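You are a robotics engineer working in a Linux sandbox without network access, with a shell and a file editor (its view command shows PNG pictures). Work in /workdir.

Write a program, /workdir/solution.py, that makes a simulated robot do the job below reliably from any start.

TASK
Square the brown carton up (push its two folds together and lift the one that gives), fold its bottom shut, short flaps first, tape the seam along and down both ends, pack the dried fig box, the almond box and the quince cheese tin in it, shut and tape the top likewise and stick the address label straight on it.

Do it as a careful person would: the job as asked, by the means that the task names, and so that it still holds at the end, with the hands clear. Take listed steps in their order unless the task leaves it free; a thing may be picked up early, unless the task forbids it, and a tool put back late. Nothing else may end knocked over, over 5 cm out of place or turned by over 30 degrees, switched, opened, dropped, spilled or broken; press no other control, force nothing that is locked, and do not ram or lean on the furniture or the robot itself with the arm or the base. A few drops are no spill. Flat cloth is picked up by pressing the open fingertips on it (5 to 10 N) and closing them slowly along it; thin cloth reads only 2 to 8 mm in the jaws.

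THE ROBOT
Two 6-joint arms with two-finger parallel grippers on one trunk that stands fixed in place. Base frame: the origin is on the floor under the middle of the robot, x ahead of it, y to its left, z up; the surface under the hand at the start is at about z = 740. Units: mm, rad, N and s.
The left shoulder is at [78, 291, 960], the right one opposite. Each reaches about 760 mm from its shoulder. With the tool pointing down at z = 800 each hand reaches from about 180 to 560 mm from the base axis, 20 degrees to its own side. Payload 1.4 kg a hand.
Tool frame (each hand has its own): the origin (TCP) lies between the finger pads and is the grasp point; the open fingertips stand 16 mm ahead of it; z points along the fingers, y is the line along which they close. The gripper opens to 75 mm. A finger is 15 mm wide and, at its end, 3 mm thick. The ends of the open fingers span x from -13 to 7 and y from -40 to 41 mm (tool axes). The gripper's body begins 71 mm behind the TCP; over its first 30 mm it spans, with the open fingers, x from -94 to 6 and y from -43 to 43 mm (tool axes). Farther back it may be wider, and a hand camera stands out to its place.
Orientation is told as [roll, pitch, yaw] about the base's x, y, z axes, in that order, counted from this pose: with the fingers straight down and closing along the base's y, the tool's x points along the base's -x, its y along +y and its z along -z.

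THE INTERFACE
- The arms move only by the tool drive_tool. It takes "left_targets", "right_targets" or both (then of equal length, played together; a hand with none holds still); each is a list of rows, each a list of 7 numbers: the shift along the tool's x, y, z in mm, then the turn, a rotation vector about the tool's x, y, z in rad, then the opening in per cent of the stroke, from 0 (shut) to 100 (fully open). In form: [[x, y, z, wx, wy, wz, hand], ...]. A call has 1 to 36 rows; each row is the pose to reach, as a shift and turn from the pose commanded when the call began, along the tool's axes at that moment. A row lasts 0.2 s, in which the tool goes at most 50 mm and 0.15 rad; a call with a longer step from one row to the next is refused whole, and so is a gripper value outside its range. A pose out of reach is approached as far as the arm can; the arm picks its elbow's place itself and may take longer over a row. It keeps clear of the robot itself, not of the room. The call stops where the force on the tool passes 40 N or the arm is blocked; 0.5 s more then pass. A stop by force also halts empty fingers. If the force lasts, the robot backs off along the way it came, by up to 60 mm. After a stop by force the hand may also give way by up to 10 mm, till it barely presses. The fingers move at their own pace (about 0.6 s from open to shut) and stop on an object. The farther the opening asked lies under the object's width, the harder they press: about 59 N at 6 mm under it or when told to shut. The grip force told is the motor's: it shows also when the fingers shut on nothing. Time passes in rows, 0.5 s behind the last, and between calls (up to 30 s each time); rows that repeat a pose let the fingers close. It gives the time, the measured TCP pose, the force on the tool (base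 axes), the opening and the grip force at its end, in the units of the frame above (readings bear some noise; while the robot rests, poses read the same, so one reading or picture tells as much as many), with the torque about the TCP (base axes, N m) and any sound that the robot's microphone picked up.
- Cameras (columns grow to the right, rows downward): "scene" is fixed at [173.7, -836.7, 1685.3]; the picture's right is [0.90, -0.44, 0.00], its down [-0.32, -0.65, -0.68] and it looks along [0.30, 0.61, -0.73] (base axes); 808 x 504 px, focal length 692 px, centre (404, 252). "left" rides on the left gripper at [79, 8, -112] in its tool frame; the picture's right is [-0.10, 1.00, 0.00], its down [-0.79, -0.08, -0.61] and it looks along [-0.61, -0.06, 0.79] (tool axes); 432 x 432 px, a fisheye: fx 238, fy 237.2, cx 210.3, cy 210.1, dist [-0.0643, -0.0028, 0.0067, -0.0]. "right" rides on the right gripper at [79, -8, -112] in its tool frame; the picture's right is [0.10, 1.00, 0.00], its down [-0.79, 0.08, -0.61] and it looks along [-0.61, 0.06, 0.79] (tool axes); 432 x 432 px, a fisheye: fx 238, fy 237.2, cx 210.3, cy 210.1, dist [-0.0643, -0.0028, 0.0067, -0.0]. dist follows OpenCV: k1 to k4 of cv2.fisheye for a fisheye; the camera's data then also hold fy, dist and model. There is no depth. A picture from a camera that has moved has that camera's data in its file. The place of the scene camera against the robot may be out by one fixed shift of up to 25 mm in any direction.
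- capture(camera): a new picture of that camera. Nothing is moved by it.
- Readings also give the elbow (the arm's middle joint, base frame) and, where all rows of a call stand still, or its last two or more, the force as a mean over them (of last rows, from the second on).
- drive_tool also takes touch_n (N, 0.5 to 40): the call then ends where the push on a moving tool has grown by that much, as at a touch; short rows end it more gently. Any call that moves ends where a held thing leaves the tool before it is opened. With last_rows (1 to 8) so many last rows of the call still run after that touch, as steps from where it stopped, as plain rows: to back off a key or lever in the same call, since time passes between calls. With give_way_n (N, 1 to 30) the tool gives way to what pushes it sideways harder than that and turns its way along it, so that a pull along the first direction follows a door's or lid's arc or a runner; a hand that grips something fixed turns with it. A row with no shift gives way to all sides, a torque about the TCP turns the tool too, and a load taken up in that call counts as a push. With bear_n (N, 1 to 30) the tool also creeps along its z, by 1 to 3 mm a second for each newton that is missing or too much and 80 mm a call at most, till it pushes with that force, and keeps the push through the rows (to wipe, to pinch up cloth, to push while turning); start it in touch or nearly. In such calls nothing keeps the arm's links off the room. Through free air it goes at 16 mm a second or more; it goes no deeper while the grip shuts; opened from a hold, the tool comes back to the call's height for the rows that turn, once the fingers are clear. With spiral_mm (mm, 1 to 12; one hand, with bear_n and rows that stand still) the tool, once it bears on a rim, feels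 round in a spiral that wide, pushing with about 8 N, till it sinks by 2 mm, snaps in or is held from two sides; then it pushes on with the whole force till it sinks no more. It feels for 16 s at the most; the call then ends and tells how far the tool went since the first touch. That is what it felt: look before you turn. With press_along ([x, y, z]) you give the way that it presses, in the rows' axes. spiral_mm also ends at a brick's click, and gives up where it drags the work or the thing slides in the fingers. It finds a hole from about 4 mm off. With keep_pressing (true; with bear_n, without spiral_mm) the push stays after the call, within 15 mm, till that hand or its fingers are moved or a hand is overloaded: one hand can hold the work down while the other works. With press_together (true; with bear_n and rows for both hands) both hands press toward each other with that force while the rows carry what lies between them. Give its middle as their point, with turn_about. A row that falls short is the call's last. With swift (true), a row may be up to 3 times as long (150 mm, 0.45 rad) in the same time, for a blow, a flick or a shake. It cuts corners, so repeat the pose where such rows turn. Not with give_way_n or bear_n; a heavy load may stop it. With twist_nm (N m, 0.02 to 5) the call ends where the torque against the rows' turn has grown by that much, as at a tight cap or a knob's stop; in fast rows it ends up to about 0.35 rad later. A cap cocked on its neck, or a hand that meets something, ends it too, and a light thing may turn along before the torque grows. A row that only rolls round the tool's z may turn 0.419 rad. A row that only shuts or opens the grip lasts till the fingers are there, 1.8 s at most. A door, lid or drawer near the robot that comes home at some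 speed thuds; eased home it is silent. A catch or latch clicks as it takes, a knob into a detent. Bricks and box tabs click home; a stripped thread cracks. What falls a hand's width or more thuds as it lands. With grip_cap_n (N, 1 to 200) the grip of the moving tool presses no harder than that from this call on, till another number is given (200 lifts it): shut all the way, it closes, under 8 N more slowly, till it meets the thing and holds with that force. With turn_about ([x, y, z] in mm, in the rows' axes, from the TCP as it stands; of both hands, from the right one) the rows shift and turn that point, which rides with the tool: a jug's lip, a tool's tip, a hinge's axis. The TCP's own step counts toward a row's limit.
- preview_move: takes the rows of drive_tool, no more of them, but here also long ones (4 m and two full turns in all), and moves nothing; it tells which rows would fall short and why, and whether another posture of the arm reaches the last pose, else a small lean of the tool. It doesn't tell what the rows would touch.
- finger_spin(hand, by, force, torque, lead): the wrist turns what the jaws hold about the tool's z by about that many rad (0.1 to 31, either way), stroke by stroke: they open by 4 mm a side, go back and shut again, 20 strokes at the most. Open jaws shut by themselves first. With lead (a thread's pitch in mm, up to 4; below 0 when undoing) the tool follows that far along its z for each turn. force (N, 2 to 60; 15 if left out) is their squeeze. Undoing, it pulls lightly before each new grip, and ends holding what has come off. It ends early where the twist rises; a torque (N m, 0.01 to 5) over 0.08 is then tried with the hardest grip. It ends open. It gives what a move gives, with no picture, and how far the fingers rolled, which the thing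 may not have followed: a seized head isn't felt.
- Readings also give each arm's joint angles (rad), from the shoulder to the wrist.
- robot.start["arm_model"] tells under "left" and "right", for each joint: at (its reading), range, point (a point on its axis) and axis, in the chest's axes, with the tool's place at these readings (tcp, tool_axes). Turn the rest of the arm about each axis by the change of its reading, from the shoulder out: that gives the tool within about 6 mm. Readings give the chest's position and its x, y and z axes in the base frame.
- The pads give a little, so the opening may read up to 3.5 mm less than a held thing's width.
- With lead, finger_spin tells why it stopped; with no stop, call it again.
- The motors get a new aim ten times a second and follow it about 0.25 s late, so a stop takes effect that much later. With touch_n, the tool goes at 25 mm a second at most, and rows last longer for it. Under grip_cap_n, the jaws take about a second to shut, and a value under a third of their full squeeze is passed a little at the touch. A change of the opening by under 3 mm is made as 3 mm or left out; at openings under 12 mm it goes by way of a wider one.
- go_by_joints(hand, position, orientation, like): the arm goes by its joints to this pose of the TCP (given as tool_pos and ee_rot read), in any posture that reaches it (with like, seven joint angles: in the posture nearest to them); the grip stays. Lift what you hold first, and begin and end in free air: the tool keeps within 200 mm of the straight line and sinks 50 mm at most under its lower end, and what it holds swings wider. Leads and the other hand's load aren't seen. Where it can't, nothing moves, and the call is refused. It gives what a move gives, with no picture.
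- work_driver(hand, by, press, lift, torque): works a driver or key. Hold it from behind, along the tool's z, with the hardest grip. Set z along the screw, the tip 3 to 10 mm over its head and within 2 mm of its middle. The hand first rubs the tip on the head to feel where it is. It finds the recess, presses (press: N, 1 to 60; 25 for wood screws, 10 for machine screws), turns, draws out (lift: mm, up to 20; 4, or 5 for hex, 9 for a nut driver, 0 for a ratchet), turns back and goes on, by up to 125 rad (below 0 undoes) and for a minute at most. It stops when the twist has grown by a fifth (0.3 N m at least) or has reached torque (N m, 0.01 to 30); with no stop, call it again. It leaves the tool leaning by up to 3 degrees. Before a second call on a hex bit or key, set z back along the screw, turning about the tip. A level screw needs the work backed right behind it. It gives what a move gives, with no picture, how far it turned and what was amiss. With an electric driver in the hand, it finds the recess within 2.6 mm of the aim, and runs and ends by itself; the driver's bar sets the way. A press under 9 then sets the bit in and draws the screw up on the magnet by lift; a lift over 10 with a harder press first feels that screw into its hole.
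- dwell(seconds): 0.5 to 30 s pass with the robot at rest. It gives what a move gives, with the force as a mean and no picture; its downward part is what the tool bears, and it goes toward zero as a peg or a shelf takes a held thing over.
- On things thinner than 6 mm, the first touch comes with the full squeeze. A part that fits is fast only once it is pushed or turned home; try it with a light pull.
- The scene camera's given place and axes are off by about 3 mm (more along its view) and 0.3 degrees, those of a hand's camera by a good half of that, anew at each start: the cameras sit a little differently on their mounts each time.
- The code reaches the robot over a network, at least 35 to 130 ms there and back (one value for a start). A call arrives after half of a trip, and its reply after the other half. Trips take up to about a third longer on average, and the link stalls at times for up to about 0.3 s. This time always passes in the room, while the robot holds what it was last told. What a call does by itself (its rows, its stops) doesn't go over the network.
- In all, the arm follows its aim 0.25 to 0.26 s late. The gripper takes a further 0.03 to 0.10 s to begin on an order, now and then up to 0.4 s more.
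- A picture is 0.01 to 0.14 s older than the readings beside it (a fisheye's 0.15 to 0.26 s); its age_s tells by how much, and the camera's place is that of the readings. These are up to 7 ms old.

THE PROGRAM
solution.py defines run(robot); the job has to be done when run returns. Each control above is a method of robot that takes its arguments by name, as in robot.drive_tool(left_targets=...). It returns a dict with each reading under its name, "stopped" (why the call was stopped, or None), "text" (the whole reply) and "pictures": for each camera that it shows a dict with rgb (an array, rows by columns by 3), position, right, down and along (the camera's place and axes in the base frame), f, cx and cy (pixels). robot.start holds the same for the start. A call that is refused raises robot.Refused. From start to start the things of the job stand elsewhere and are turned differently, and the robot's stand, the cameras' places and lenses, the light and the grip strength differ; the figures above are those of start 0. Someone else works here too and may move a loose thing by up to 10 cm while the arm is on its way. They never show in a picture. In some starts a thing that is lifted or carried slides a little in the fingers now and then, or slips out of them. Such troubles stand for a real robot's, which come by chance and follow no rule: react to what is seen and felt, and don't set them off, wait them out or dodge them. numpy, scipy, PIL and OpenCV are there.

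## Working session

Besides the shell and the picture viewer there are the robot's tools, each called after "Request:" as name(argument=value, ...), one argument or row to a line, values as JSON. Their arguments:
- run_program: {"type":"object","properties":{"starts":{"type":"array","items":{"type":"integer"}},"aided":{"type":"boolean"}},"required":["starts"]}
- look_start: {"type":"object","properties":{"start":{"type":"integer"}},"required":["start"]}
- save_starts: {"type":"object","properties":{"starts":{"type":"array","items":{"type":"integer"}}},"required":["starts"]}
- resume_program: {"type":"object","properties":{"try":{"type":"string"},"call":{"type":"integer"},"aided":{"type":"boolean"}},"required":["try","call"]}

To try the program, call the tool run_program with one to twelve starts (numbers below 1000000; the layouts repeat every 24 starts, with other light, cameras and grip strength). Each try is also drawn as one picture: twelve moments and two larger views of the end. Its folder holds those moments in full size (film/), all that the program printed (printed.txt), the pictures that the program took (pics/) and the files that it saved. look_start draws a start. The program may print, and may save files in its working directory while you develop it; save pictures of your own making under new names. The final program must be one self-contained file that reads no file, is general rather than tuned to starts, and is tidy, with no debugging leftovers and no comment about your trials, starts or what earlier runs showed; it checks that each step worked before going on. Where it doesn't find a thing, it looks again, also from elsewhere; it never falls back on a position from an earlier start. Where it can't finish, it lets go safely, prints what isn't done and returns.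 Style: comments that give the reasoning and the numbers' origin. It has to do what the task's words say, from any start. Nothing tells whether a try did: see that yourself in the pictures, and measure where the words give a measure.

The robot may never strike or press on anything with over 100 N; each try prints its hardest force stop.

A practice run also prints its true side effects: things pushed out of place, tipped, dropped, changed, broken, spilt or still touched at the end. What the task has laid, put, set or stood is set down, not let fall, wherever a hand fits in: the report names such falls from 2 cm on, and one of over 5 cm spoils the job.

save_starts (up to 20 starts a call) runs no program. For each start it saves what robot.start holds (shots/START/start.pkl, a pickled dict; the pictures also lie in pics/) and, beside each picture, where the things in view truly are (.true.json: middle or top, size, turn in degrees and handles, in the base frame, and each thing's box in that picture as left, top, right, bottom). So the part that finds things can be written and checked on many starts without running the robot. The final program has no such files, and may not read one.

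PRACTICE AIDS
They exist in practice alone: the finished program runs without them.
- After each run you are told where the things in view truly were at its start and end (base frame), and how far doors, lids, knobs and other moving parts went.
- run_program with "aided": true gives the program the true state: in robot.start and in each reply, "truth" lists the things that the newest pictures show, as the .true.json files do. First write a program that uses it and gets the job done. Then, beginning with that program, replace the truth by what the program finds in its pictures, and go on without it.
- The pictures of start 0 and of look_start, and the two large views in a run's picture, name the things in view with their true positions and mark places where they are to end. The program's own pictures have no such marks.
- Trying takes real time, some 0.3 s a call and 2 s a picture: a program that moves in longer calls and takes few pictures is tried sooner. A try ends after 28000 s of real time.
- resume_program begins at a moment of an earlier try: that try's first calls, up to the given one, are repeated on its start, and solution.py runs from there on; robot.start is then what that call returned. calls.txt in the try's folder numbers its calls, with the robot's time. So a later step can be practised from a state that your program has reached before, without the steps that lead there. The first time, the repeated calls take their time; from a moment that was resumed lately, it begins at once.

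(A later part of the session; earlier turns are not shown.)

```bash
cd /workdir && cat src/h_flaps.py src/i_tape.py
```

```text
# ---------------------------------------------------------------- folding the flaps

TIP_END = vec(-2, 0, 16)      # middle of the shut fingertips' end face


def spring_back(angle):
    """Where a flap comes to rest after it was bent this far (measured from 50 to 155 degrees)."""
    return max(0.62 * (angle - 10 * DEG), 0)


def flap_hold(c, wall, side, angle=0.0, lean=52 * DEG, off=40, radius=55):
    """A grip on an open flap, 20 mm deep, from a hand that leans along it: upright, it would be out of reach."""
    _, along, out, _ = c.wall(wall)
    edge = c.R[:, 2] * np.cos(angle) - out * np.sin(angle)
    return to(c.on_flap(wall, angle, radius, -BOARD / 2) + along * side * off,
              axes(-edge * np.cos(lean) - along * side * np.sin(lean), along * side))


def grip_flap(rig, hand, way):
    rig.move(hand, way, speed=10)
    rig.move(hand, to(gap=0), hold=4)
    rig.arm[hand].width = BOARD
    rig.check_grip(hand, 'flap')


def leave_flap(rig, hand, gap=40):
    rig.arm[hand].empty()
    rig.move(hand, to(gap=gap), hold=2)
    rig.move(hand, backed(rig.arm[hand].aim, 60), speed=14, hold=1)


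def stands_at(c, place, within):
    return norm(c.p[:2] - place[0]) < within and abs(wrap(c.yaw - place[1])) < within * 0.25 * DEG


@persistent
def shift_open(rig, place, within=12):
    """Moves the standing carton by one of its long flaps, unless it is within so many mm of the place."""
    def ways(wall, side, lean):
        c, (xy, yaw) = rig.carton, place
        path = [flap_hold(c.moved(c.p[:2] + (xy - c.p[:2]) * t, c.yaw + wrap(yaw - c.yaw) * t), wall, side,
                          c.flaps[UP, wall], lean) for t in np.linspace(0, 1, 5)]
        return [backed(path[0], 60, 45), *path, backed(path[-1], 60)]

    if stands_at(rig.carton, place, within):
        return
    options = lambda hand: [(abs(lean - 52) / 100 + abs(rig.carton.flaps[UP, wall]) / 2, wall, SIDE[hand], lean * DEG)
                            for wall, lean in product(('far', 'near'), (40, 52, 64))]
    plans = {h: rig.choose(h, options(h), ways, list(rig.things.values()), 45, other=False) for h in HANDS}
    hand = max(HANDS, key=lambda h: plans[h][0])
    how = plans[hand][1]
    rig.rest(OTHER[hand])
    rig.arm[hand].spot = NOTHING
    rig.come(hand, ways(*how)[0])
    confirm(rig, hand, how[0])
    path = ways(*how)[1:-1]
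    grip_flap(rig, hand, path[0])
    # Lifted by 5 mm the wall hardly rubs, and the carton keeps its shape; the soft wrist's lag is then made up for.
    rig.move(hand, *[to(p + 5 * Z, R) for p, R, *_ in path], speed=12, turn=0.08, hold=1)
    rig.carton = rig.carton.moved(*place)
    rig.move(hand, to(path[-1][0] - rig.miss(hand) * (1, 1, 0)), speed=6, hold=1)
    leave_flap(rig, hand)
    if not stands_at(look(rig, hand), place, 20):
        raise Retry('the carton does not go to its place')


def crease(rig, hand, wall):
    """Folds a flap inward with the fingertips on its edge.

    A push on its face would slide the empty carton away. Pressing down on the edge folds it with a force that the
    table takes, and adds the friction for the 1.2 N inward that get it started.
    """
    long = wall in ('near', 'far')

    def way(angle, lean, pitch, camera, off, lift=0.0, down=0.0, inward=0.0):
        _, along, out, _ = rig.carton.wall(wall)
        lean = min(lean + angle / 5, max(lean, 20 * DEG))
        R = rot(out * pitch) @ axes(-Z * np.cos(lean) - out * np.sin(lean), camera * out)
        return tip_at(rig.carton.on_flap(wall, angle, FLAP) + along * off + lift * Z, R, TIP_END, 0, -down * Z - inward * out)

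    # The tips' end face holds best on the edge when the hand leans outward a little.
    first = rig.carton.flaps[UP, wall]
    options = [(abs(lean - 14) / 120 + abs(pitch) / 150 + abs(off) / 1500, lean * DEG, pitch * DEG, camera, off)
               for lean, pitch, camera, off in product(range(-26, 27, 5), range(-24, 25, 6), (1, -1),
                                                       (0, -35, 35, -70, 70) if long else (0, -25, 25))]
    # Forces measured on a long flap; a short one needs 0.8 of them.
    down = lambda a: (1.0 if long else 0.8) * np.interp(a / DEG, [0, 35, 60, 90], [9, 9, 7.5, 4.5])
    inward = lambda a: np.interp(a / DEG, [0, 15, 60, 90], [0, 1.2, 0.5, 0])
    plan = lambda *o: [way(first, *o, lift=12)] + [way(a, *o, down=down(a)) for a in np.linspace(first, SQUARE, 4)]
    giving = [(UP, w) for w in WALLS if w == wall or rig.carton.flaps[UP, w] > 30 * DEG]
    rig.rest(OTHER[hand])
    rig.arm[hand].spot = TIP_END
    how = rig.choose(hand, options, plan, rig.room(giving), 0)[1]
    rig.come(hand, way(first, *how, lift=12))
    first = confirm(rig, hand, wall).flaps[UP, wall]
    rig.move(hand, way(first, *how, lift=8), way(first, *how, lift=1), speed=5, hold=1)
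    arc = np.linspace(first, SQUARE, max(int((SQUARE - first) / (7 * DEG)), 6) + 2)
    for part in np.split(arc, (1, 3, 5, 7)):
        rig.move(hand, *[way(a, *how, down=down(a), inward=inward(a)) for a in part], speed=6, hold=1)
        # Too low, the tips have missed the edge; too high, the flap is stuck and they drag the carton along.
        if abs(rig.miss(hand)[2]) > 13:
            raise Retry(f'the {wall} flap does not fold')
    rest = spring_back(SQUARE)
    rig.move(hand, way(80 * DEG, *how, down=2), way((SQUARE + rest) / 2, *how, lift=3), way(rest, *how, lift=8),
             way(rest, *how, lift=25), speed=10, hold=1)
    rig.carton = rig.carton.bent(wall, rest)
    look(rig, hand, wall)


def overbend(rig, hand, wall):
    """Bends a creased short flap on to 150 degrees, so that it comes to rest level and the long ones pass over it.

    One finger pushes it down while the other stands outside the wall; shutting them then leaves the carton in place.
    """
    def way(height, inside, gap, lean, off, down=0.0):
        middle, along, out, _ = rig.carton.wall(wall)
        R = axes(-Z * np.cos(lean) + along * np.sin(lean), -along)
        return tip_at(middle + Z * (CREASE[wall] + height) + along * off - out * (inside - gap / 2), R, TIP, gap, -down * Z)

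    options = [(abs(lean - 4) / 100, lean * DEG, off) for lean, off in product(range(0, 21, 4), range(-40, -9, 5))]
    plan = lambda *o: [way(62, 38, 52, *o), way(-35, 38, 52, *o, 3)]
    rig.rest(OTHER[hand])
    rig.arm[hand].spot = TIP
    how = rig.choose(hand, options, plan, rig.room([(UP, wall), wall]), 52, room=10)[1]
    rig.come(hand, way(62, 38, 52, *how))
    # The push sets in where the finger meets the flap.
    meets = 38 / np.tan(np.clip(confirm(rig, hand, wall).flaps[UP, wall], 35 * DEG, SQUARE))
    rig.move(hand, way(meets + 5, 38, 52, *how), way(meets - 12, 38, 52, *how, 5), way(-15, 38, 52, *how, 5.5),
             way(-35, 38, 42, *how, 3), speed=7, hold=1)
    rig.move(hand, *[way(-35, gap - 2, gap, *how, 2) for gap in np.linspace(42, 20, 5)[1:]], hold=3)
    rig.wait(20)              # held for so long, the crease springs back by some 10 degrees less
    rig.move(hand, way(-33, 28, 34, *how, 2), way(-20, 34, 44, *how, 1), way(25, 34, 44, *how), speed=10, hold=1)
    rig.carton = rig.carton.bent(wall, SQUARE)
    look(rig, hand, wall)


@persistent
def fold_short(rig, wall, place):
    """Each hand folds the short flap on its own side."""
    shift_open(rig, place, 30)
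    if rig.carton.flaps[UP, wall] < 36 * DEG:
        crease(rig, wall, wall)
    if rig.carton.flaps[UP, wall] > 36 * DEG:
        overbend(rig, wall, wall)
    if rig.carton.flaps[UP, wall] < 82 * DEG:
        raise Retry(f'the {wall} flap does not stay down')


def bend_long(rig, wall):
    """Bends a long flap down in a grip at its end. The push downward keeps the light carton from tipping."""
    def way(angle, side, lean, off, last, down=0.0):
        p, R, *_ = flap_hold(rig.carton, wall, side, angle, lean, off, 60)
        return to(p, R, None, -down * Z)

    first = rig.carton.flaps[UP, wall]
    plan = lambda *o: ([backed(way(first, *o), 55), backed(way(spring_back(o[-1]), *o), 60)]
                       + [way(a, *o, 8) for a in np.linspace(first, o[-1], 5)])
    options = lambda hand: [((85 - last) / 40 + abs(lean - 60) / 200, SIDE[hand], lean * DEG, off, last * DEG)
                            for lean, off, last in product(range(45, 81, 5), (70, 85), range(65, 86, 5))]
    boxes = rig.room([(UP, w) for w in (wall, 'left', 'right')])
    for hand in HANDS:
        rig.arm[hand].spot = NOTHING
    plans = {h: rig.choose(h, options(h), plan, boxes, 10, room=3, other=False) for h in HANDS}
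    hand = max(HANDS, key=lambda h: plans[h][0] + plans[h][1][-1])
    how = plans[hand][1]
    rig.rest(OTHER[hand])
    rig.come(hand, backed(way(first, *how), 55, 40))
    first = confirm(rig, hand, wall).flaps[UP, wall]
    grip_flap(rig, hand, way(first, *how))
    rig.move(hand, *[way(a, *how, 8) for a in np.linspace(first, how[-1], 10)], speed=8, turn=0.06, hold=1)
    rig.wait(15)
    rest = spring_back(how[-1])
    rig.move(hand, *[way(a, *how, down) for a, down in zip(np.linspace(how[-1], rest, 4), (6, 4, 2, 0))], speed=8)
    rig.carton = rig.carton.bent(wall, rest)
    leave_flap(rig, hand, 20)
    look(rig, hand, wall)


@persistent
def fold_long(rig, wall, place):
    """Creases a long flap so that it rests leaning inward. Behind the far one no fingertip reaches its edge."""
    shift_open(rig, place, 20)
    if wall == 'near':
        crease(rig, 'right', wall)
    else:
        bend_long(rig, wall)
    if rig.carton.flaps[UP, wall] < (40 if wall == 'near' else 30) * DEG:
        raise Retry(f'the {wall} flap does not stay folded')


def seam(c):
    """Middle of the lid, and as rows the directions along the seam (leftward), across it (to the robot), and up."""
    along = level(c.yaw + np.pi / 2)
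    return c.p + Z * LID, np.array([along, np.cross(Z, along), Z])


def hold_shut(rig):
    """The open left hand comes down on both long flaps and stays, leaning away from where the tape begins."""
    spot = vec(6, 0, 16)

    def way(at, lean, twist, height, gap=None, down=0.0, share=0.0):
        """share: 1 is midway between the flaps' edges as they stand, 0 on the seam."""
        c, (middle, (along, across, _)) = rig.carton, seam(rig.carton)
        off = share * FLAP / 2 * (np.sin(c.flaps[UP, 'far']) - np.sin(c.flaps[UP, 'near']))
        R = Rz(twist) @ axes(-Z * np.cos(lean) - along * np.sin(lean), along)
        return tip_at(middle + along * at + across * off + Z * height, R, spot, gap, -down * Z)

    options = [(abs(at - 50) / 200 + abs(lean - 30) / 40 + twist / 60, at, lean * DEG, twist * DEG)
               for at, lean, twist in product((35, 50, 65, 80), (26, 30, 33, 36), (0, 8, 16, 24))]
    rig.arm['left'].spot = spot
    how = rig.choose('left', options, lambda *o: [way(*o, 70), way(*o, 0, down=14)], list(rig.things.values()), 72, other=False)[1]
    rig.come('left', way(*how, 70, 72, share=1))
    if min(confirm(rig, 'left', 'near', 'far').flaps[UP, w] for w in ('near', 'far')) < 70 * DEG:
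        rig.move('left', way(*how, 62, share=1), way(*how, 46, share=1), speed=8)
        rig.move('left', way(*how, 34, down=6, share=0.5), way(*how, 20, 60, 11), way(*how, 8, 40, 13), speed=4)
    else:
        rig.move('left', way(*how, 25, 40), way(*how, 2), speed=8)
    rig.move('left', way(*how, 0, down=14), speed=4, hold=2)
    if abs(rig.miss('left')[2] + 4) > 9:      # the reading runs 0.3 mm a newton ahead of the tips
        raise Retry('the long flaps do not go down')
    rig.carton = rig.carton.bent('near', SQUARE).bent('far', SQUARE)


# ---------------------------------------------------------------- the tape gun

# The gun's frame, measured in the pictures: origin in the roll's hub, x to its front, z up as it lies on its side.
ROLLER, ROLLER_RADIUS = vec(107, -63.5, 0), 12.5
HANDLE_Y, HANDLE_WIDTH = -27.5, 22.0
ROLL = joined(ring(55.1, 25, 90), ring(38.6, 25, 90))
GUN_BALLS = np.array([(28 * np.cos(a), 28 * np.sin(a), 0, 30) for a in np.arange(7) * 2 * np.pi / 7]
                     + [(x, HANDLE_Y, 0, 17) for x in (-70, -100, -125, -150, -175)]
                     + [(x, -52, z, 15) for x in (55, 80, 105) for z in (-14, 14)])


def gun_grip(along, lean, camera):
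    """The hand's pose in that frame, across the handle; camera is 1 toward the gun's front and -1 toward its rear."""
    return vec(along, HANDLE_Y, -6), axes(vec(np.sin(lean), 0, -np.cos(lean)), camera * X)


# The wrist only rolls far enough for taping with its camera toward the gun's front, and only reaches a gun that
# points away from the robot with the camera toward its rear. So the gun is parked crosswise and taken anew there.
WORK = gun_grip(-80, 0, 1)


def carrying_grip(rig, *places):
    """The grip nearest to the gun's weight that reaches it at these places, and its share of the margins."""
    options = [((-95 - along) / 100 + lean / 150, gun_grip(along, lean * DEG, -1))
               for along, lean in product((-95, -110, -125), (0, 8, 16, 24, 32, 40))] + [(0.2, WORK)]
    plan = lambda grip: [way for place in places for way in down_to(place, grip)]
    return rig.choose('right', options, plan, rig.room(['gun']), 50, room=5, other=False)[1][0]


@persistent
def park_gun(rig):
    """Lays the gun at the table's right end, and returns where it lay."""
    put_back(rig, 'right')
    gun, others = rig.things['gun'], rig.room(['gun'])
    grip, options = carrying_grip(rig, gun), []
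    for x, y, turn in product(range(360, 561, 25), range(-660, -449, 25), (70, 85, 100)):
        yaw = heading(vec(x, y, 0) - mount('right')) + turn * DEG
        place = gun.at(vec(x, y, KINDS['gun'].height) - Rz(yaw) @ vec(-90, HANDLE_Y, 0), yaw)
        points = outline([place])
        # It leaves the tin room beside the work zone; only its roll has to be on the table.
        options.append((crowding(points, [WORK_ZONE], 130) + crowding(points, others, 30) + overhang(rig, place.p[None], 80), place))
    place, = rig.choose('right', options, lambda t: down_to(t, grip) + down_to(t, WORK), others, 50, room=5, other=False)[1]
    take(rig, 'right', 'gun', grip)
    gun = rig.things['gun']
    put(rig, 'right', place)
    return gun


@persistent
def return_gun(rig, home):
    put_back(rig, 'right')
    take(rig, 'right', 'gun', carrying_grip(rig, rig.things['gun'], home))
    put(rig, 'right', home)
    find(rig, 'right', 'gun')


def fetch_gun(rig):
    """Takes the gun for taping, and anew if it has slid more than 15 mm along its handle."""
    arm = rig.arm['right']
    if arm.holding and norm(arm.grip[0] - WORK[0]) > 15:
        put_back(rig, 'right')
    if not arm.holding:
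        if rig.choose('right', [(0,)], lambda: down_to(rig.things['gun'], WORK), rig.room(['gun']), 50, 5, False)[0] < 0.3:
            park_gun(rig)
        take(rig, 'right', 'gun', WORK)


END, TAIL = LONG / 2 + BOARD, 55      # from the middle to the outside of an end wall; the roller's way down it
STEEP = 75 * DEG                      # the gun's tilt at the left wall, where the handle has to clear the table


def roller_at(c, grip, place, tilt, push=NOTHING, turn=NOTHING):
    """The roller's middle at this place (along, across, above) from the lid's middle; tilt leans the handle ahead."""
    middle, S = seam(c)
    front = -Z * np.cos(tilt) - S[0] * np.sin(tilt)
    G = rot(turn) @ np.column_stack([front, np.cross(S[1], front), S[1]])
    return to(middle + place @ S + G @ (grip[0] - ROLLER), G @ grip[1], None, push @ S)


def hold_beside(rig, path):
    """The shut left hand presses on the near long flap, out of the way of the right arm along this path."""
    left, right = rig.arm['left'], rig.arm['right']
    path = path + [right.told(way) for way in path]
    swept = Balls(*right.balls(right.joints(np.array([w[0] for w in path]), np.array([w[1] for w in path]))))
    middle, (along, across, _) = seam(rig.carton)

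    def way(at, back, aside, roll, height=0.0, down=0.0):
        return tip_at(middle + along * at + across * 52 + Z * height, rot(vec(aside, back, 0)) @ Rz(roll) @ DOWN,
                      TIP_END, 0, -down * Z)

    # The tips grip on the lid at leans of up to 32 degrees.
    options = [(np.hypot(back, aside) / 150 + abs(at) / 600, at, back * DEG, aside * DEG, roll * DEG)
               for at, back, aside, roll in product((-40, -15, 10, 35), (-24, -16, -8, 0), (-20, -10, 0, 10), (-40, 0, 40, 80))]
    left.spot = TIP_END
    plan = lambda *o: [way(*o, 25), way(*o, 0, 13), left.told(way(*o, -2, 13))]
    how = rig.choose('left', options, plan, [swept], 0, room=40, other=False)[1]
    rig.come('left', way(*how, 25))
    rig.move('left', way(*how, 0), speed=6)
    rig.move('left', way(*how, -2, 13), hold=1)


def lift_left(rig):
    """The left hand lets go of the lid and waits high up, above the right arm's way."""
    rig.move('left', to(push=NOTHING), to(rig.arm['left'].aim[0] + 35 * Z), speed=10)
    rig.travel('left', to(vec(330, 440, 1280), axes(vec(1, 0.3, -0.3), -Z)))


class Roller:
    """Drives the gun's roller over the carton, and corrects the soft arm in the directions in which it is free."""

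    def __init__(self, rig):
        self.rig, self.arm = rig, rig.arm['right']
        self.shift, self.turn = np.zeros(3), np.zeros(3)

    def ways(self, *stages, wall=False):
        """A stage is (along, above, tilt, push along, push up). Tape only sticks while the roller lies within 5
        degrees of flat on the card, so on the walls it follows the carton's skew."""
        turn = self.turn + Z * (self.rig.carton.skew - SQUARE) * wall
        return [roller_at(self.rig.carton, self.arm.grip, vec(t, 0, z) + self.shift, tilt, vec(ahead, 0, up), turn)
                for t, z, tilt, ahead, up in stages]

    def roll(self, free, *stages, speed=5):
        """Returns where the roller got to."""
        rig, wall = self.rig, not free[0]
        rig.move('right', *self.ways(*stages, wall=wall), speed=speed, turn=0.06, hold=1)
        rig.check_grip('right', 'gun')
        middle, S = seam(rig.carton)
        place = S @ (rig.point('right', self.arm.spot) - middle)
        self.shift = np.clip(self.shift - 0.8 * (place - vec(stages[-1][0], 0, stages[-1][1])) * free, -12, 12)
        self.turn = np.clip(0.3 * self.turn - 0.7 * (rotvec(rig.at('right')[1] @ self.arm.aim[1].T)), -0.08, 0.08)
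        return place


def lay_tape(rig):
    """Rolls the tape up the right wall, along the seam and down the left wall, and tears it off there."""
    roller, r = Roller(rig), ROLLER_RADIUS
    roll, on_wall, on_lid, on_edge = roller.roll, (0, 1, 1), (1, 1, 0), (0, 1, 0)
    roll(on_wall, (-END - r - 12, -TAIL, 0, 0, 0), speed=10)
    roll(on_wall, (-END - r - 4, -TAIL, 0, 0, 0))
    # The tape takes hold from 3.5 N on. Under a push the readings put the roller 4 mm and 1 mm a newton too far.
    roll(on_wall, (-END - r + 2, -TAIL, 0, 0, 0), (-END - r + 9, -TAIL, 0, 5.5, 0))
    roll(on_wall, (-END - r + 9, -30, 0, 5.5, 0.7))
    roll(on_wall, (-END - r + 8, -12, 0, 4.5, 0.7))
    # It creeps over the edge with little push, or it would jump ahead by 12 mm for each newton.
    corner = roll(on_wall, (-END - r + 6, -4, 0, 2, 0.7))[0]
    for k in range(8):
        place = roll(on_edge, (corner + 4 * k, min(3 + 4 * k, r + 2), 0, 1.8, 0.3))
        if place[0] > corner + r + 3:
            break
    roller.shift[2] = 0
    roll(on_lid, (place[0] + 3, r, 0, 1.3, -2.5))
    for t in (35, 55, 80):
        roll(on_lid, (t - END, r, 0, 1, -6))
    lift_left(rig)            # 55 mm of tape hold the flaps
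    for t, share, down in ((0, 0.2, 6), (35, 0.45, 6), (65, 0.7, 5.5), (END - 14, 1, 5)):
        roll(on_lid, (t, r, share * STEEP, 1, -down))
    hold_beside(rig, roller.ways((END - 14, r, STEEP, 1, -5), (END + r + 10, 0, STEEP, 0, 0), (END + r - 8, -TAIL, STEEP, -4.5, 0),
                                 (END + r + 25, -TAIL, STEEP, 0, 0)))
    height = roll(on_lid, (END - 8, r, STEEP, 1, -2.5))[2]
    for k in range(8):
        if roll(on_edge, (END - 2 + 5 * k, height - min(2 * k, 8), STEEP, 1, -2))[2] < height - 12:
            break
    for z, push in ((-8, 0.5), (-22, 1.5), (-30, 4), (-TAIL, 4.5)):
        roll(on_wall, (END + r - 3 - push, z, STEEP, -push, -0.7))
    roll(NOTHING, (END + r + 12, -TAIL, STEEP, 0, 0))
    lift_left(rig)
    # With the gun tilted back the tape runs over the blade, and tears once 100 mm of it are free.
    for out, z in ((15, -TAIL + 10), (50, -10), (60, 40), (60, 70)):
        roll(NOTHING, (END + r + out, z, 35 * DEG, 0, 0), speed=12)


@persistent
def tape(rig, place):
    if rig.carton.flaps[UP, 'far'] < 70 * DEG:
        shift_open(rig, place, 30)
    fetch_gun(rig)
    rig.travel('right', *Roller(rig).ways((-END - ROLLER_RADIUS - 45, -TAIL, 0, 0, 0)))
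    hold_shut(rig)
    rig.come('right', *Roller(rig).ways((-END - ROLLER_RADIUS - 30, -TAIL, 0, 0, 0)))
    measure_grip(rig, 'right')
    if norm(rig.arm['right'].grip[0] - WORK[0]) > 15:
        raise Retry('the gun slides in the hand')
    lay_tape(rig)


@persistent
def lay_down(rig, hand):
    put_back(rig, hand)


def shut_and_tape(rig, short_place, place):
    for wall in ('right', 'left'):
        fold_short(rig, wall, short_place)
    for wall in ('far', 'near'):
        fold_long(rig, wall, place)
    tape(rig, place)
    lay_down(rig, 'right')
```

```bash
cd /workdir && cat src/j_turn.py src/k_pack.py src/l_label.py; cat dev/s5.py dev/vis.py
```

```text
# ---------------------------------------------------------------- turning the carton over

def tumble(rig, ahead, y, yaw):
    """Tips the carton a quarter turn away from the robot, pinched between the fingertips on its short walls.

    The pinched spot lies on the line from the lower far edge through the centre of gravity, so that the carton hangs
    by it with this edge down. The edge slides while the carton is raised and lowered, and sticks while it goes over
    the top; the hands roll along with it.
    """
    force, rise, fall = 5.5, -10 * DEG, 26 * DEG

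    def pinched():
        """The spot, and its distance and angle from that edge. The shut flaps put the weight 11 mm off the middle."""
        c = rig.carton
        forward, corners = level(c.yaw), np.vstack([box.corners() for box in c.boxes()])
        edge = c.p + forward * ((corners - c.p) @ forward).max() + Z * (TABLE - c.p[2])
        arm = 1.42 * (c.place(0, 0, -11) - edge)
        return edge + arm, norm(arm), np.arctan2(arm @ forward, arm[2])

    def state(turned):
        """The middle between the fingertips and the carton's yaw when it has turned this far."""
        (centre, radius, first), start = pinched(), rig.carton.yaw
        share = min(turned / (rise - first), 1)
        swing = radius * (np.sin(np.clip(first + turned, rise, fall)) - np.sin(rise))
        p = centre + (vec(ahead, y, 0) - centre) * share + level(yaw) * swing
        return vec(p[0], p[1], TABLE + radius * np.cos(first + turned)), start + (yaw - start) * share

    def way(hand, how, turned, off=0.0, push=0.0, bear=0.0):
        (lean, roll), (p, turn) = how, state(turned)
        out = level(turn + np.pi / 2) * SIDE[hand]
        # The tips only grip on an upright face while the fingers point less than 17 degrees downward.
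        R = axes(level(turn) * np.sin(lean) - out * np.cos(lean) - Z * 0.17, -Z) @ Rz(SIDE[hand] * (roll - turned))
        return tip_at(p + out * (END + 2 + off), R, TIP_END, 0, Z * bear - out * push)

    angles, how = np.linspace(0, SQUARE, 13), {}
    options = [(lean / 200 + abs(roll - 45) / 400, (lean * DEG, roll * DEG))
               for lean, roll in product(range(0, 46, 5), range(0, 91, 15))]
    for hand in HANDS:
        rig.arm[hand].spot = TIP_END
        plan = lambda o: [way(hand, o, a, 0, force) for a in angles[::2]] + [way(hand, o, a, 30) for a in angles[::12]]
        how[hand], = rig.choose(hand, options, plan, list(rig.things.values()), 0, room=15, other=False)[1]
    both = lambda angles, *a: {h: [way(h, how[h], angle, *a) for angle in angles] for h in HANDS}
    for hand in HANDS:
        rig.come(hand, way(hand, how[hand], 0, 30))
    confirm(rig, 'right')
    rig.go(**both([0], 8), speed=10)
    rig.go(**both([0], -2), speed=3)
    rig.go(**both([0], -3, force), hold=1)
    for part, bear in zip(np.split(angles[1:], 4), (1.0, 0.3, 0.0, 0.5)):
        rig.go(**both(part, -3, force, bear), speed=9, turn=0.07, hold=1)
    rig.go(**both([SQUARE], -3, force, -0.5), hold=1)
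    rig.go(**both([SQUARE], 0))
    rig.go(**both([SQUARE], 30), speed=8, hold=1)
    c, turn = rig.carton, Rz(yaw) @ Ry(SQUARE) @ Rz(-rig.carton.yaw)
    rig.carton = c.but(p=state(SQUARE)[0] + turn @ (c.p - pinched()[0]), R=turn @ c.R)
    look(rig, 'right')


@persistent
def turn_over(rig):
    """Stands the carton on its taped end."""
    for _ in range(4):
        if rig.carton.R[2, 2] > -0.7:
            tumble(rig, 400, -15, 0)
    c = rig.carton
    if c.R[2, 2] > -0.7:
        raise GiveUp('the carton does not turn over')
    rig.carton = standing(c.p[:2], c.yaw, True).but(skew=np.pi - c.skew)


# ---------------------------------------------------------------- the goods

# Where each is set down: across and along the carton, and the hand's tilt, which keeps it off the far wall. The tin
# stays 50 mm from the end, under the short flap's sweep. The near ones cannot be tilted, for the wrist's motor.
PLACES = {'fig': (37, -18, 20 * DEG), 'almond': (-20, -46, -DEG), 'tin': (-20, 29, -DEG)}
# Hand and camera are 203 mm long and only fit in, with 9 mm to spare, when leaning and this far off the middle.
PITCH, OFF_MIDDLE = 18 * DEG, 31


def packing_grip(name):
    return grip_on(GOODS[name], PITCH, 0 if name == 'tin' else OFF_MIDDLE + PLACES[name][1] * SIDE[OWNER[name]])


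@persistent
def pack(rig, name, place):
    """Sets one of the goods on the carton's floor, with the carton at this place."""
    hand, size, (across, along, tilt) = OWNER[name], GOODS[name], PLACES[name]
    arm, grip = rig.arm[hand], packing_grip(name)

    def way(height, gap=None):
        c = rig.carton
        # Above the rim, where the arm is at its longest, the hand leans toward the robot.
        R = c.R @ Ry(-np.interp(height, [45, 130], [tilt, 8 * DEG])) @ Rz(-SIDE[hand] * SQUARE)
        low = size[1] / 2 * abs(np.sin(tilt)) + size[2] / 2 * np.cos(tilt)
        p = c.place(np.interp(height, [45, 130], [across, 5]), along, 2 * BOARD - LID + low + height)
        return to(p + R @ arm.grip[0], R @ arm.grip[1], gap)

    if not stands_at(rig.carton, place, 20):
        put_back(rig, hand)
        shift_open(rig, place)
    if not arm.holding:
        set_aside(rig, name, rig.carton.boxes())
        rig.things[name], = rig.choose(hand, [(0, t) for t in both_ends(rig.things[name])], lambda t: down_to(t, grip),
                                       rig.room([name]), OPEN, other=False)[1]
        take(rig, hand, name, grip)
    rig.come(hand, way(200))
    measure_grip(rig, hand)
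    confirm(rig, hand)
    rig.move(hand, way(175), way(130), way(85), speed=12)
    rig.move(hand, way(45), speed=8, hold=1)
    rig.settle(hand)
    rig.check_grip(hand, name)
    rig.move(hand, way(4), speed=7, hold=1)
    way_out = [way(45), way(130), way(175)]
    arm.empty()
    rig.move(hand, to(gap=size[1] + 7), hold=3)
    del rig.things[name]
    rig.move(hand, *way_out, speed=12, hold=1)
    look(rig, hand)


# ---------------------------------------------------------------- the label

LABEL_PINCH = vec(-40, 0, 0)      # in its frame: 17 mm into the 23 mm that stand out over the feeder


def on_label(pose, dip, swing, camera, back=0.0, above=0.0, gap=None):
    """The fingers lie over and under the label's near end; pose is its middle and the way to its far end."""
    z = Rz(pose[1] + swing) @ vec(np.cos(dip), 0, -np.sin(dip))
    return tip_at(pose[0] + Rz(pose[1]) @ LABEL_PINCH - level(pose[1] + swing) * back + Z * above,
                  axes(z, camera * np.cross(Z, z)), TIP, gap)


@persistent
def stick_label(rig):
    """Puts the label on the far flap, as the leaflet shows, with its long side along the seam."""
    def goal():
        middle, (along, across, _) = seam(rig.carton)
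        return middle - across * 31, heading(-along)

    rig.rest('right')
    view(rig, 'left', rig.things['label'].p, vec(-0.4, 0, 1), 200)
    label = find(rig, 'left', 'label')
    pose = label.p, label.yaw
    options = [(abs(dip - 15) / 100 + abs(swing) / 100, dip * DEG, swing * DEG, camera)
               for dip, swing, camera in product(range(5, 41, 5), range(-30, 31, 10), (1, -1))]
    lay = lambda height, *o: on_label(goal(), 14 * DEG, *o, np.sqrt(97 ** 2 - min(height, 45) ** 2) - 97, height)
    plan = lambda dip, *o: [on_label(pose, dip, *o, 45), on_label(pose, dip, *o), on_label(pose, dip, *o, 30, 50),
                            lay(70, *o), lay(25, *o)]
    dip, *how = rig.choose('left', options, plan, rig.room(['label']), 30)[1]
    rig.arm['left'].spot = TIP
    rig.come('left', on_label(pose, dip, *how, 45, 0, 30))
    rig.move('left', on_label(pose, dip, *how), speed=8, hold=1)
    rig.move('left', to(gap=0), hold=4)
    rig.move('left', on_label(pose, dip, *how, 5, 20), speed=5, hold=1)
    rig.move('left', on_label(pose, dip, *how, 30, 50), on_label(pose, dip, *how, 50, 100), speed=8, hold=1)
    rig.arm['left'].held = np.array([(0, 0, z, 40) for z in (40, 85)])
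    rig.come('left', lay(80, *how))
    view(rig, 'right', goal()[0] + Z * 20, vec(-0.3, -1, 0.8), 260)
    look(rig, 'right')
    rig.move('left', *[lay(height, *how) for height in (50, 38, 26, 14)], speed=6, hold=1)
    rig.arm['left'].held = None
    middle, along = goal()[0], seam(rig.carton)[1][0]

    def dab(at, height, gap=None, down=0.0):
        return tip_at(middle + along * at + Z * height, axes(-Z + 0.45 * along, along), TIP, gap, -down * Z)

    rig.arm['right'].spot = TIP
    rig.come('right', dab(-35, 30, 45))
    rig.move('right', dab(-35, 0), dab(-35, -2, down=8), speed=6, hold=1)
    rig.move('left', to(gap=10), hold=3)
    rig.move('left', on_label(goal(), 14 * DEG, *how, 25, 17), on_label(goal(), 14 * DEG, *how, 60, 30), speed=6, hold=1)
    rig.rest('left')
    at = -35
    for new in (-50, -15, 5, 25, 48):
        rig.move('right', dab(at, 0), dab(at, 12), dab(new, 12), dab(new, 0), dab(new, -2, down=8), speed=6, hold=1)
        at = new
    rig.move('right', dab(at, 0), dab(at, 40), speed=10)
    view(rig, 'right', middle, vec(-0.3, -0.6, 1), 220)
exec(open('/workdir/dev/env.py').read())
import sys
class Stop(Exception): pass
class Rb: start=pickle.load(open('/workdir/shots/6/start.pkl','rb'))
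g=Rig(Rb); g.things={'none':Box((0,0,0),np.eye(3),(1,1,1))}
for h in HANDS: g.arm[h].aim=(vec(310,330*SIDE[h],985),DOWN)
S=[]; ch=Rig.choose
def choose(g,h,*a,**k):
    r=ch(g,h,*a,**k); S.append((r[0],h,r[1])); return r
Rig.choose=choose
def stop(*a): raise Stop
Rig.come=stop; Rig.rest=lambda *a:0
def share(f,*a):
    S.clear()
    try: f(g,*a)
    except Stop: pass
    return max(S,key=lambda s:s[0])
def tape_margin(c,steep=75):
    arm=g.arm['right']; carry(g,'right','gun',WORK); s=steep*DEG; r=12.5
    st=[(-END-r-45,-55,0,0,0),(-END-r+9,-55,0,5.5,0),(-END-r,14,0,2,0),(END-14,r,s,1,-5),(END+r+10,0,s,0,0),(END+r-8,-55,s,-4.5,0),(END+r+20,-60,s,0,0),(END+r+15,-45,35*DEG,0,0),(END+r+60,70,35*DEG,0,0)]
    W=[roller_at(c,WORK,vec(t,0,z),ti,vec(a,0,u)) for t,z,ti,a,u in st]
    m=min(min(ik('right',w[0],w[1])[1],ik('right',*arm.told(w)[:2])[1]) for w in W)
    d=min((lambda b:(STAND.distance(b[0])-b[1])[:-2].min())(arm_balls('right',ik('right',w[0],w[1])[0],22)) for w in W)
    b=share(hold_beside,W[3:7]); arm.empty(); return m,d,b[0]*40
def row(x,y,yaw,top,what):
    c=standing((x,y),yaw*DEG,top); out=f'{x} {y} {yaw}:'
    if 's' in what:
        for h in ('right','left'):
            g.carton=c; out+=' %5.2f'%max(share(crease,h,h)[0],-9); g.carton=c.bent(h,50*DEG); out+=' %5.2f'%max(share(overbend,h,h)[0],-9); c=c.bent(h,SQUARE)
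    c=c.bent('left',SQUARE).bent('right',SQUARE)
    if 'l' in what:
        g.carton=c; s=share(bend_long,'far'); out+=' | far %5.2f %s%.0f'%(max(s[0],-9),s[1][0],s[2][-1]/DEG); g.carton=c=c.bent('far',38*DEG); out+=' near %5.2f'%max(share(crease,'right','near')[0],-9)
    if 't' in what:
        g.carton=c=c.bent('far',38*DEG).bent('near',47*DEG); out+=' | hold %5.2f'%max(share(hold_shut)[0],-9); g.carton=c=c.bent('near',SQUARE).bent('far',SQUARE); out+=' tape %.2f stand %.0f beside %.0f'%tape_margin(c)
    return out
if __name__=='__main__':
    top,what=int(sys.argv[1]),sys.argv[2]
    for x,y,yaw in product(*[eval(a) for a in sys.argv[3:6]]): print(row(x,y,yaw,top,what),flush=True)
exec(open('/workdir/dev/env.py').read())
import sys,time
from PIL import Image
cv2.setNumThreads(1)
def load(run):
    f=glob.glob(f'/workdir/runs/{run}*/log.pkl')[0] if 'start' not in run else f'/workdir/runs/{run}/log.pkl'
    d=pickle.load(open(f,'rb'))
    for p in d['pics']: p['dir']=f[:-8]
    return d
def rgb(p):
    if 'rgb' in p: return p['rgb']
    F=sorted(glob.glob(f"{p['dir']}/pics/*_{p['cam']}.png")); return np.array(Image.open([f for f in F if int(f.split('/')[-1].split('_')[0])==p['n']][0]).convert('RGB'))
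def picture(p,arms=None):
    h=p['cam']; a=arms[h] if arms else Arm(h)
    if 'rgb' not in p:
        a.__dict__.update(p['arm']); pic=Picture(dict(p['data'],rgb=rgb(p)),a,p['reading'],(np.zeros((1,3)),np.zeros(1))); pic.free=np.unpackbits(p['free']).reshape(432,432)>0; return pic
    B=[]
    for k in HANDS:
        c,r=arm_balls(k,p['q'][k],p['gap'][k]); B.append((c+p['at'][k][0]-fk(k,p['q'][k])[0],r))
    a.shift=p['at'][h][0]-fk(h,p['q'][h])[0]; P,R=p['at'][h]; a.fixing=(p['position']-P)@R,R.T@camera_axes(p)
    return Picture(p,a,p['q'][h],(np.vstack([b[0] for b in B]),np.concatenate([b[1] for b in B])))
def alltruth(d):
    T={}
    for p in ([d['start']] if 'start' in d else [])+d['pics'][:14]: T.update(things(p['truth']))
    return T
def draw(pic,shapes,colour='brown',k=2,text='',edges=False):
    im=cv2.resize(pic.data['rgb'],None,fx=k,fy=k,interpolation=cv2.INTER_CUBIC)
    f=cv2.resize(pic.free.astype(np.uint8),None,fx=k,fy=k,interpolation=0); im[(f==0),2]=np.clip(im[(f==0),2].astype(int)+50,0,255)
    px=lambda u:(int((u[0]+.5)*k),int((u[1]+.5)*k))
    if edges:
        for u in pic.edges(colour)[0][1:]: im[min(px(u)[1],432*k-1),min(px(u)[0],432*k-1)]=(0,255,255)
    for s in shapes:
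        col=colour
        if isinstance(s[0],str): col,s=s
        P,T,S=s; v=visible(pic,col,P,T,S); uv,n,w=pic.trace(P[v],T[v]); m=pic.misses(col,uv,n)[1]
        for u,mm in zip(uv,m): cv2.circle(im,px(u),1,(0,255,0) if mm<1.5 else (255,0,0),-1)
    cv2.putText(im,text,(4,18),0,.6,(255,255,0),2); return im
def sheet(ims,cols):
    rows=[np.hstack(ims[i:i+cols]) for i in range(0,len(ims),cols)]; W=max(r.shape[1] for r in rows)
    Image.fromarray(np.vstack([np.pad(r,((0,0),(0,W-r.shape[1]),(0,0))) for r in rows])).save('/workdir/v/s.png')
```

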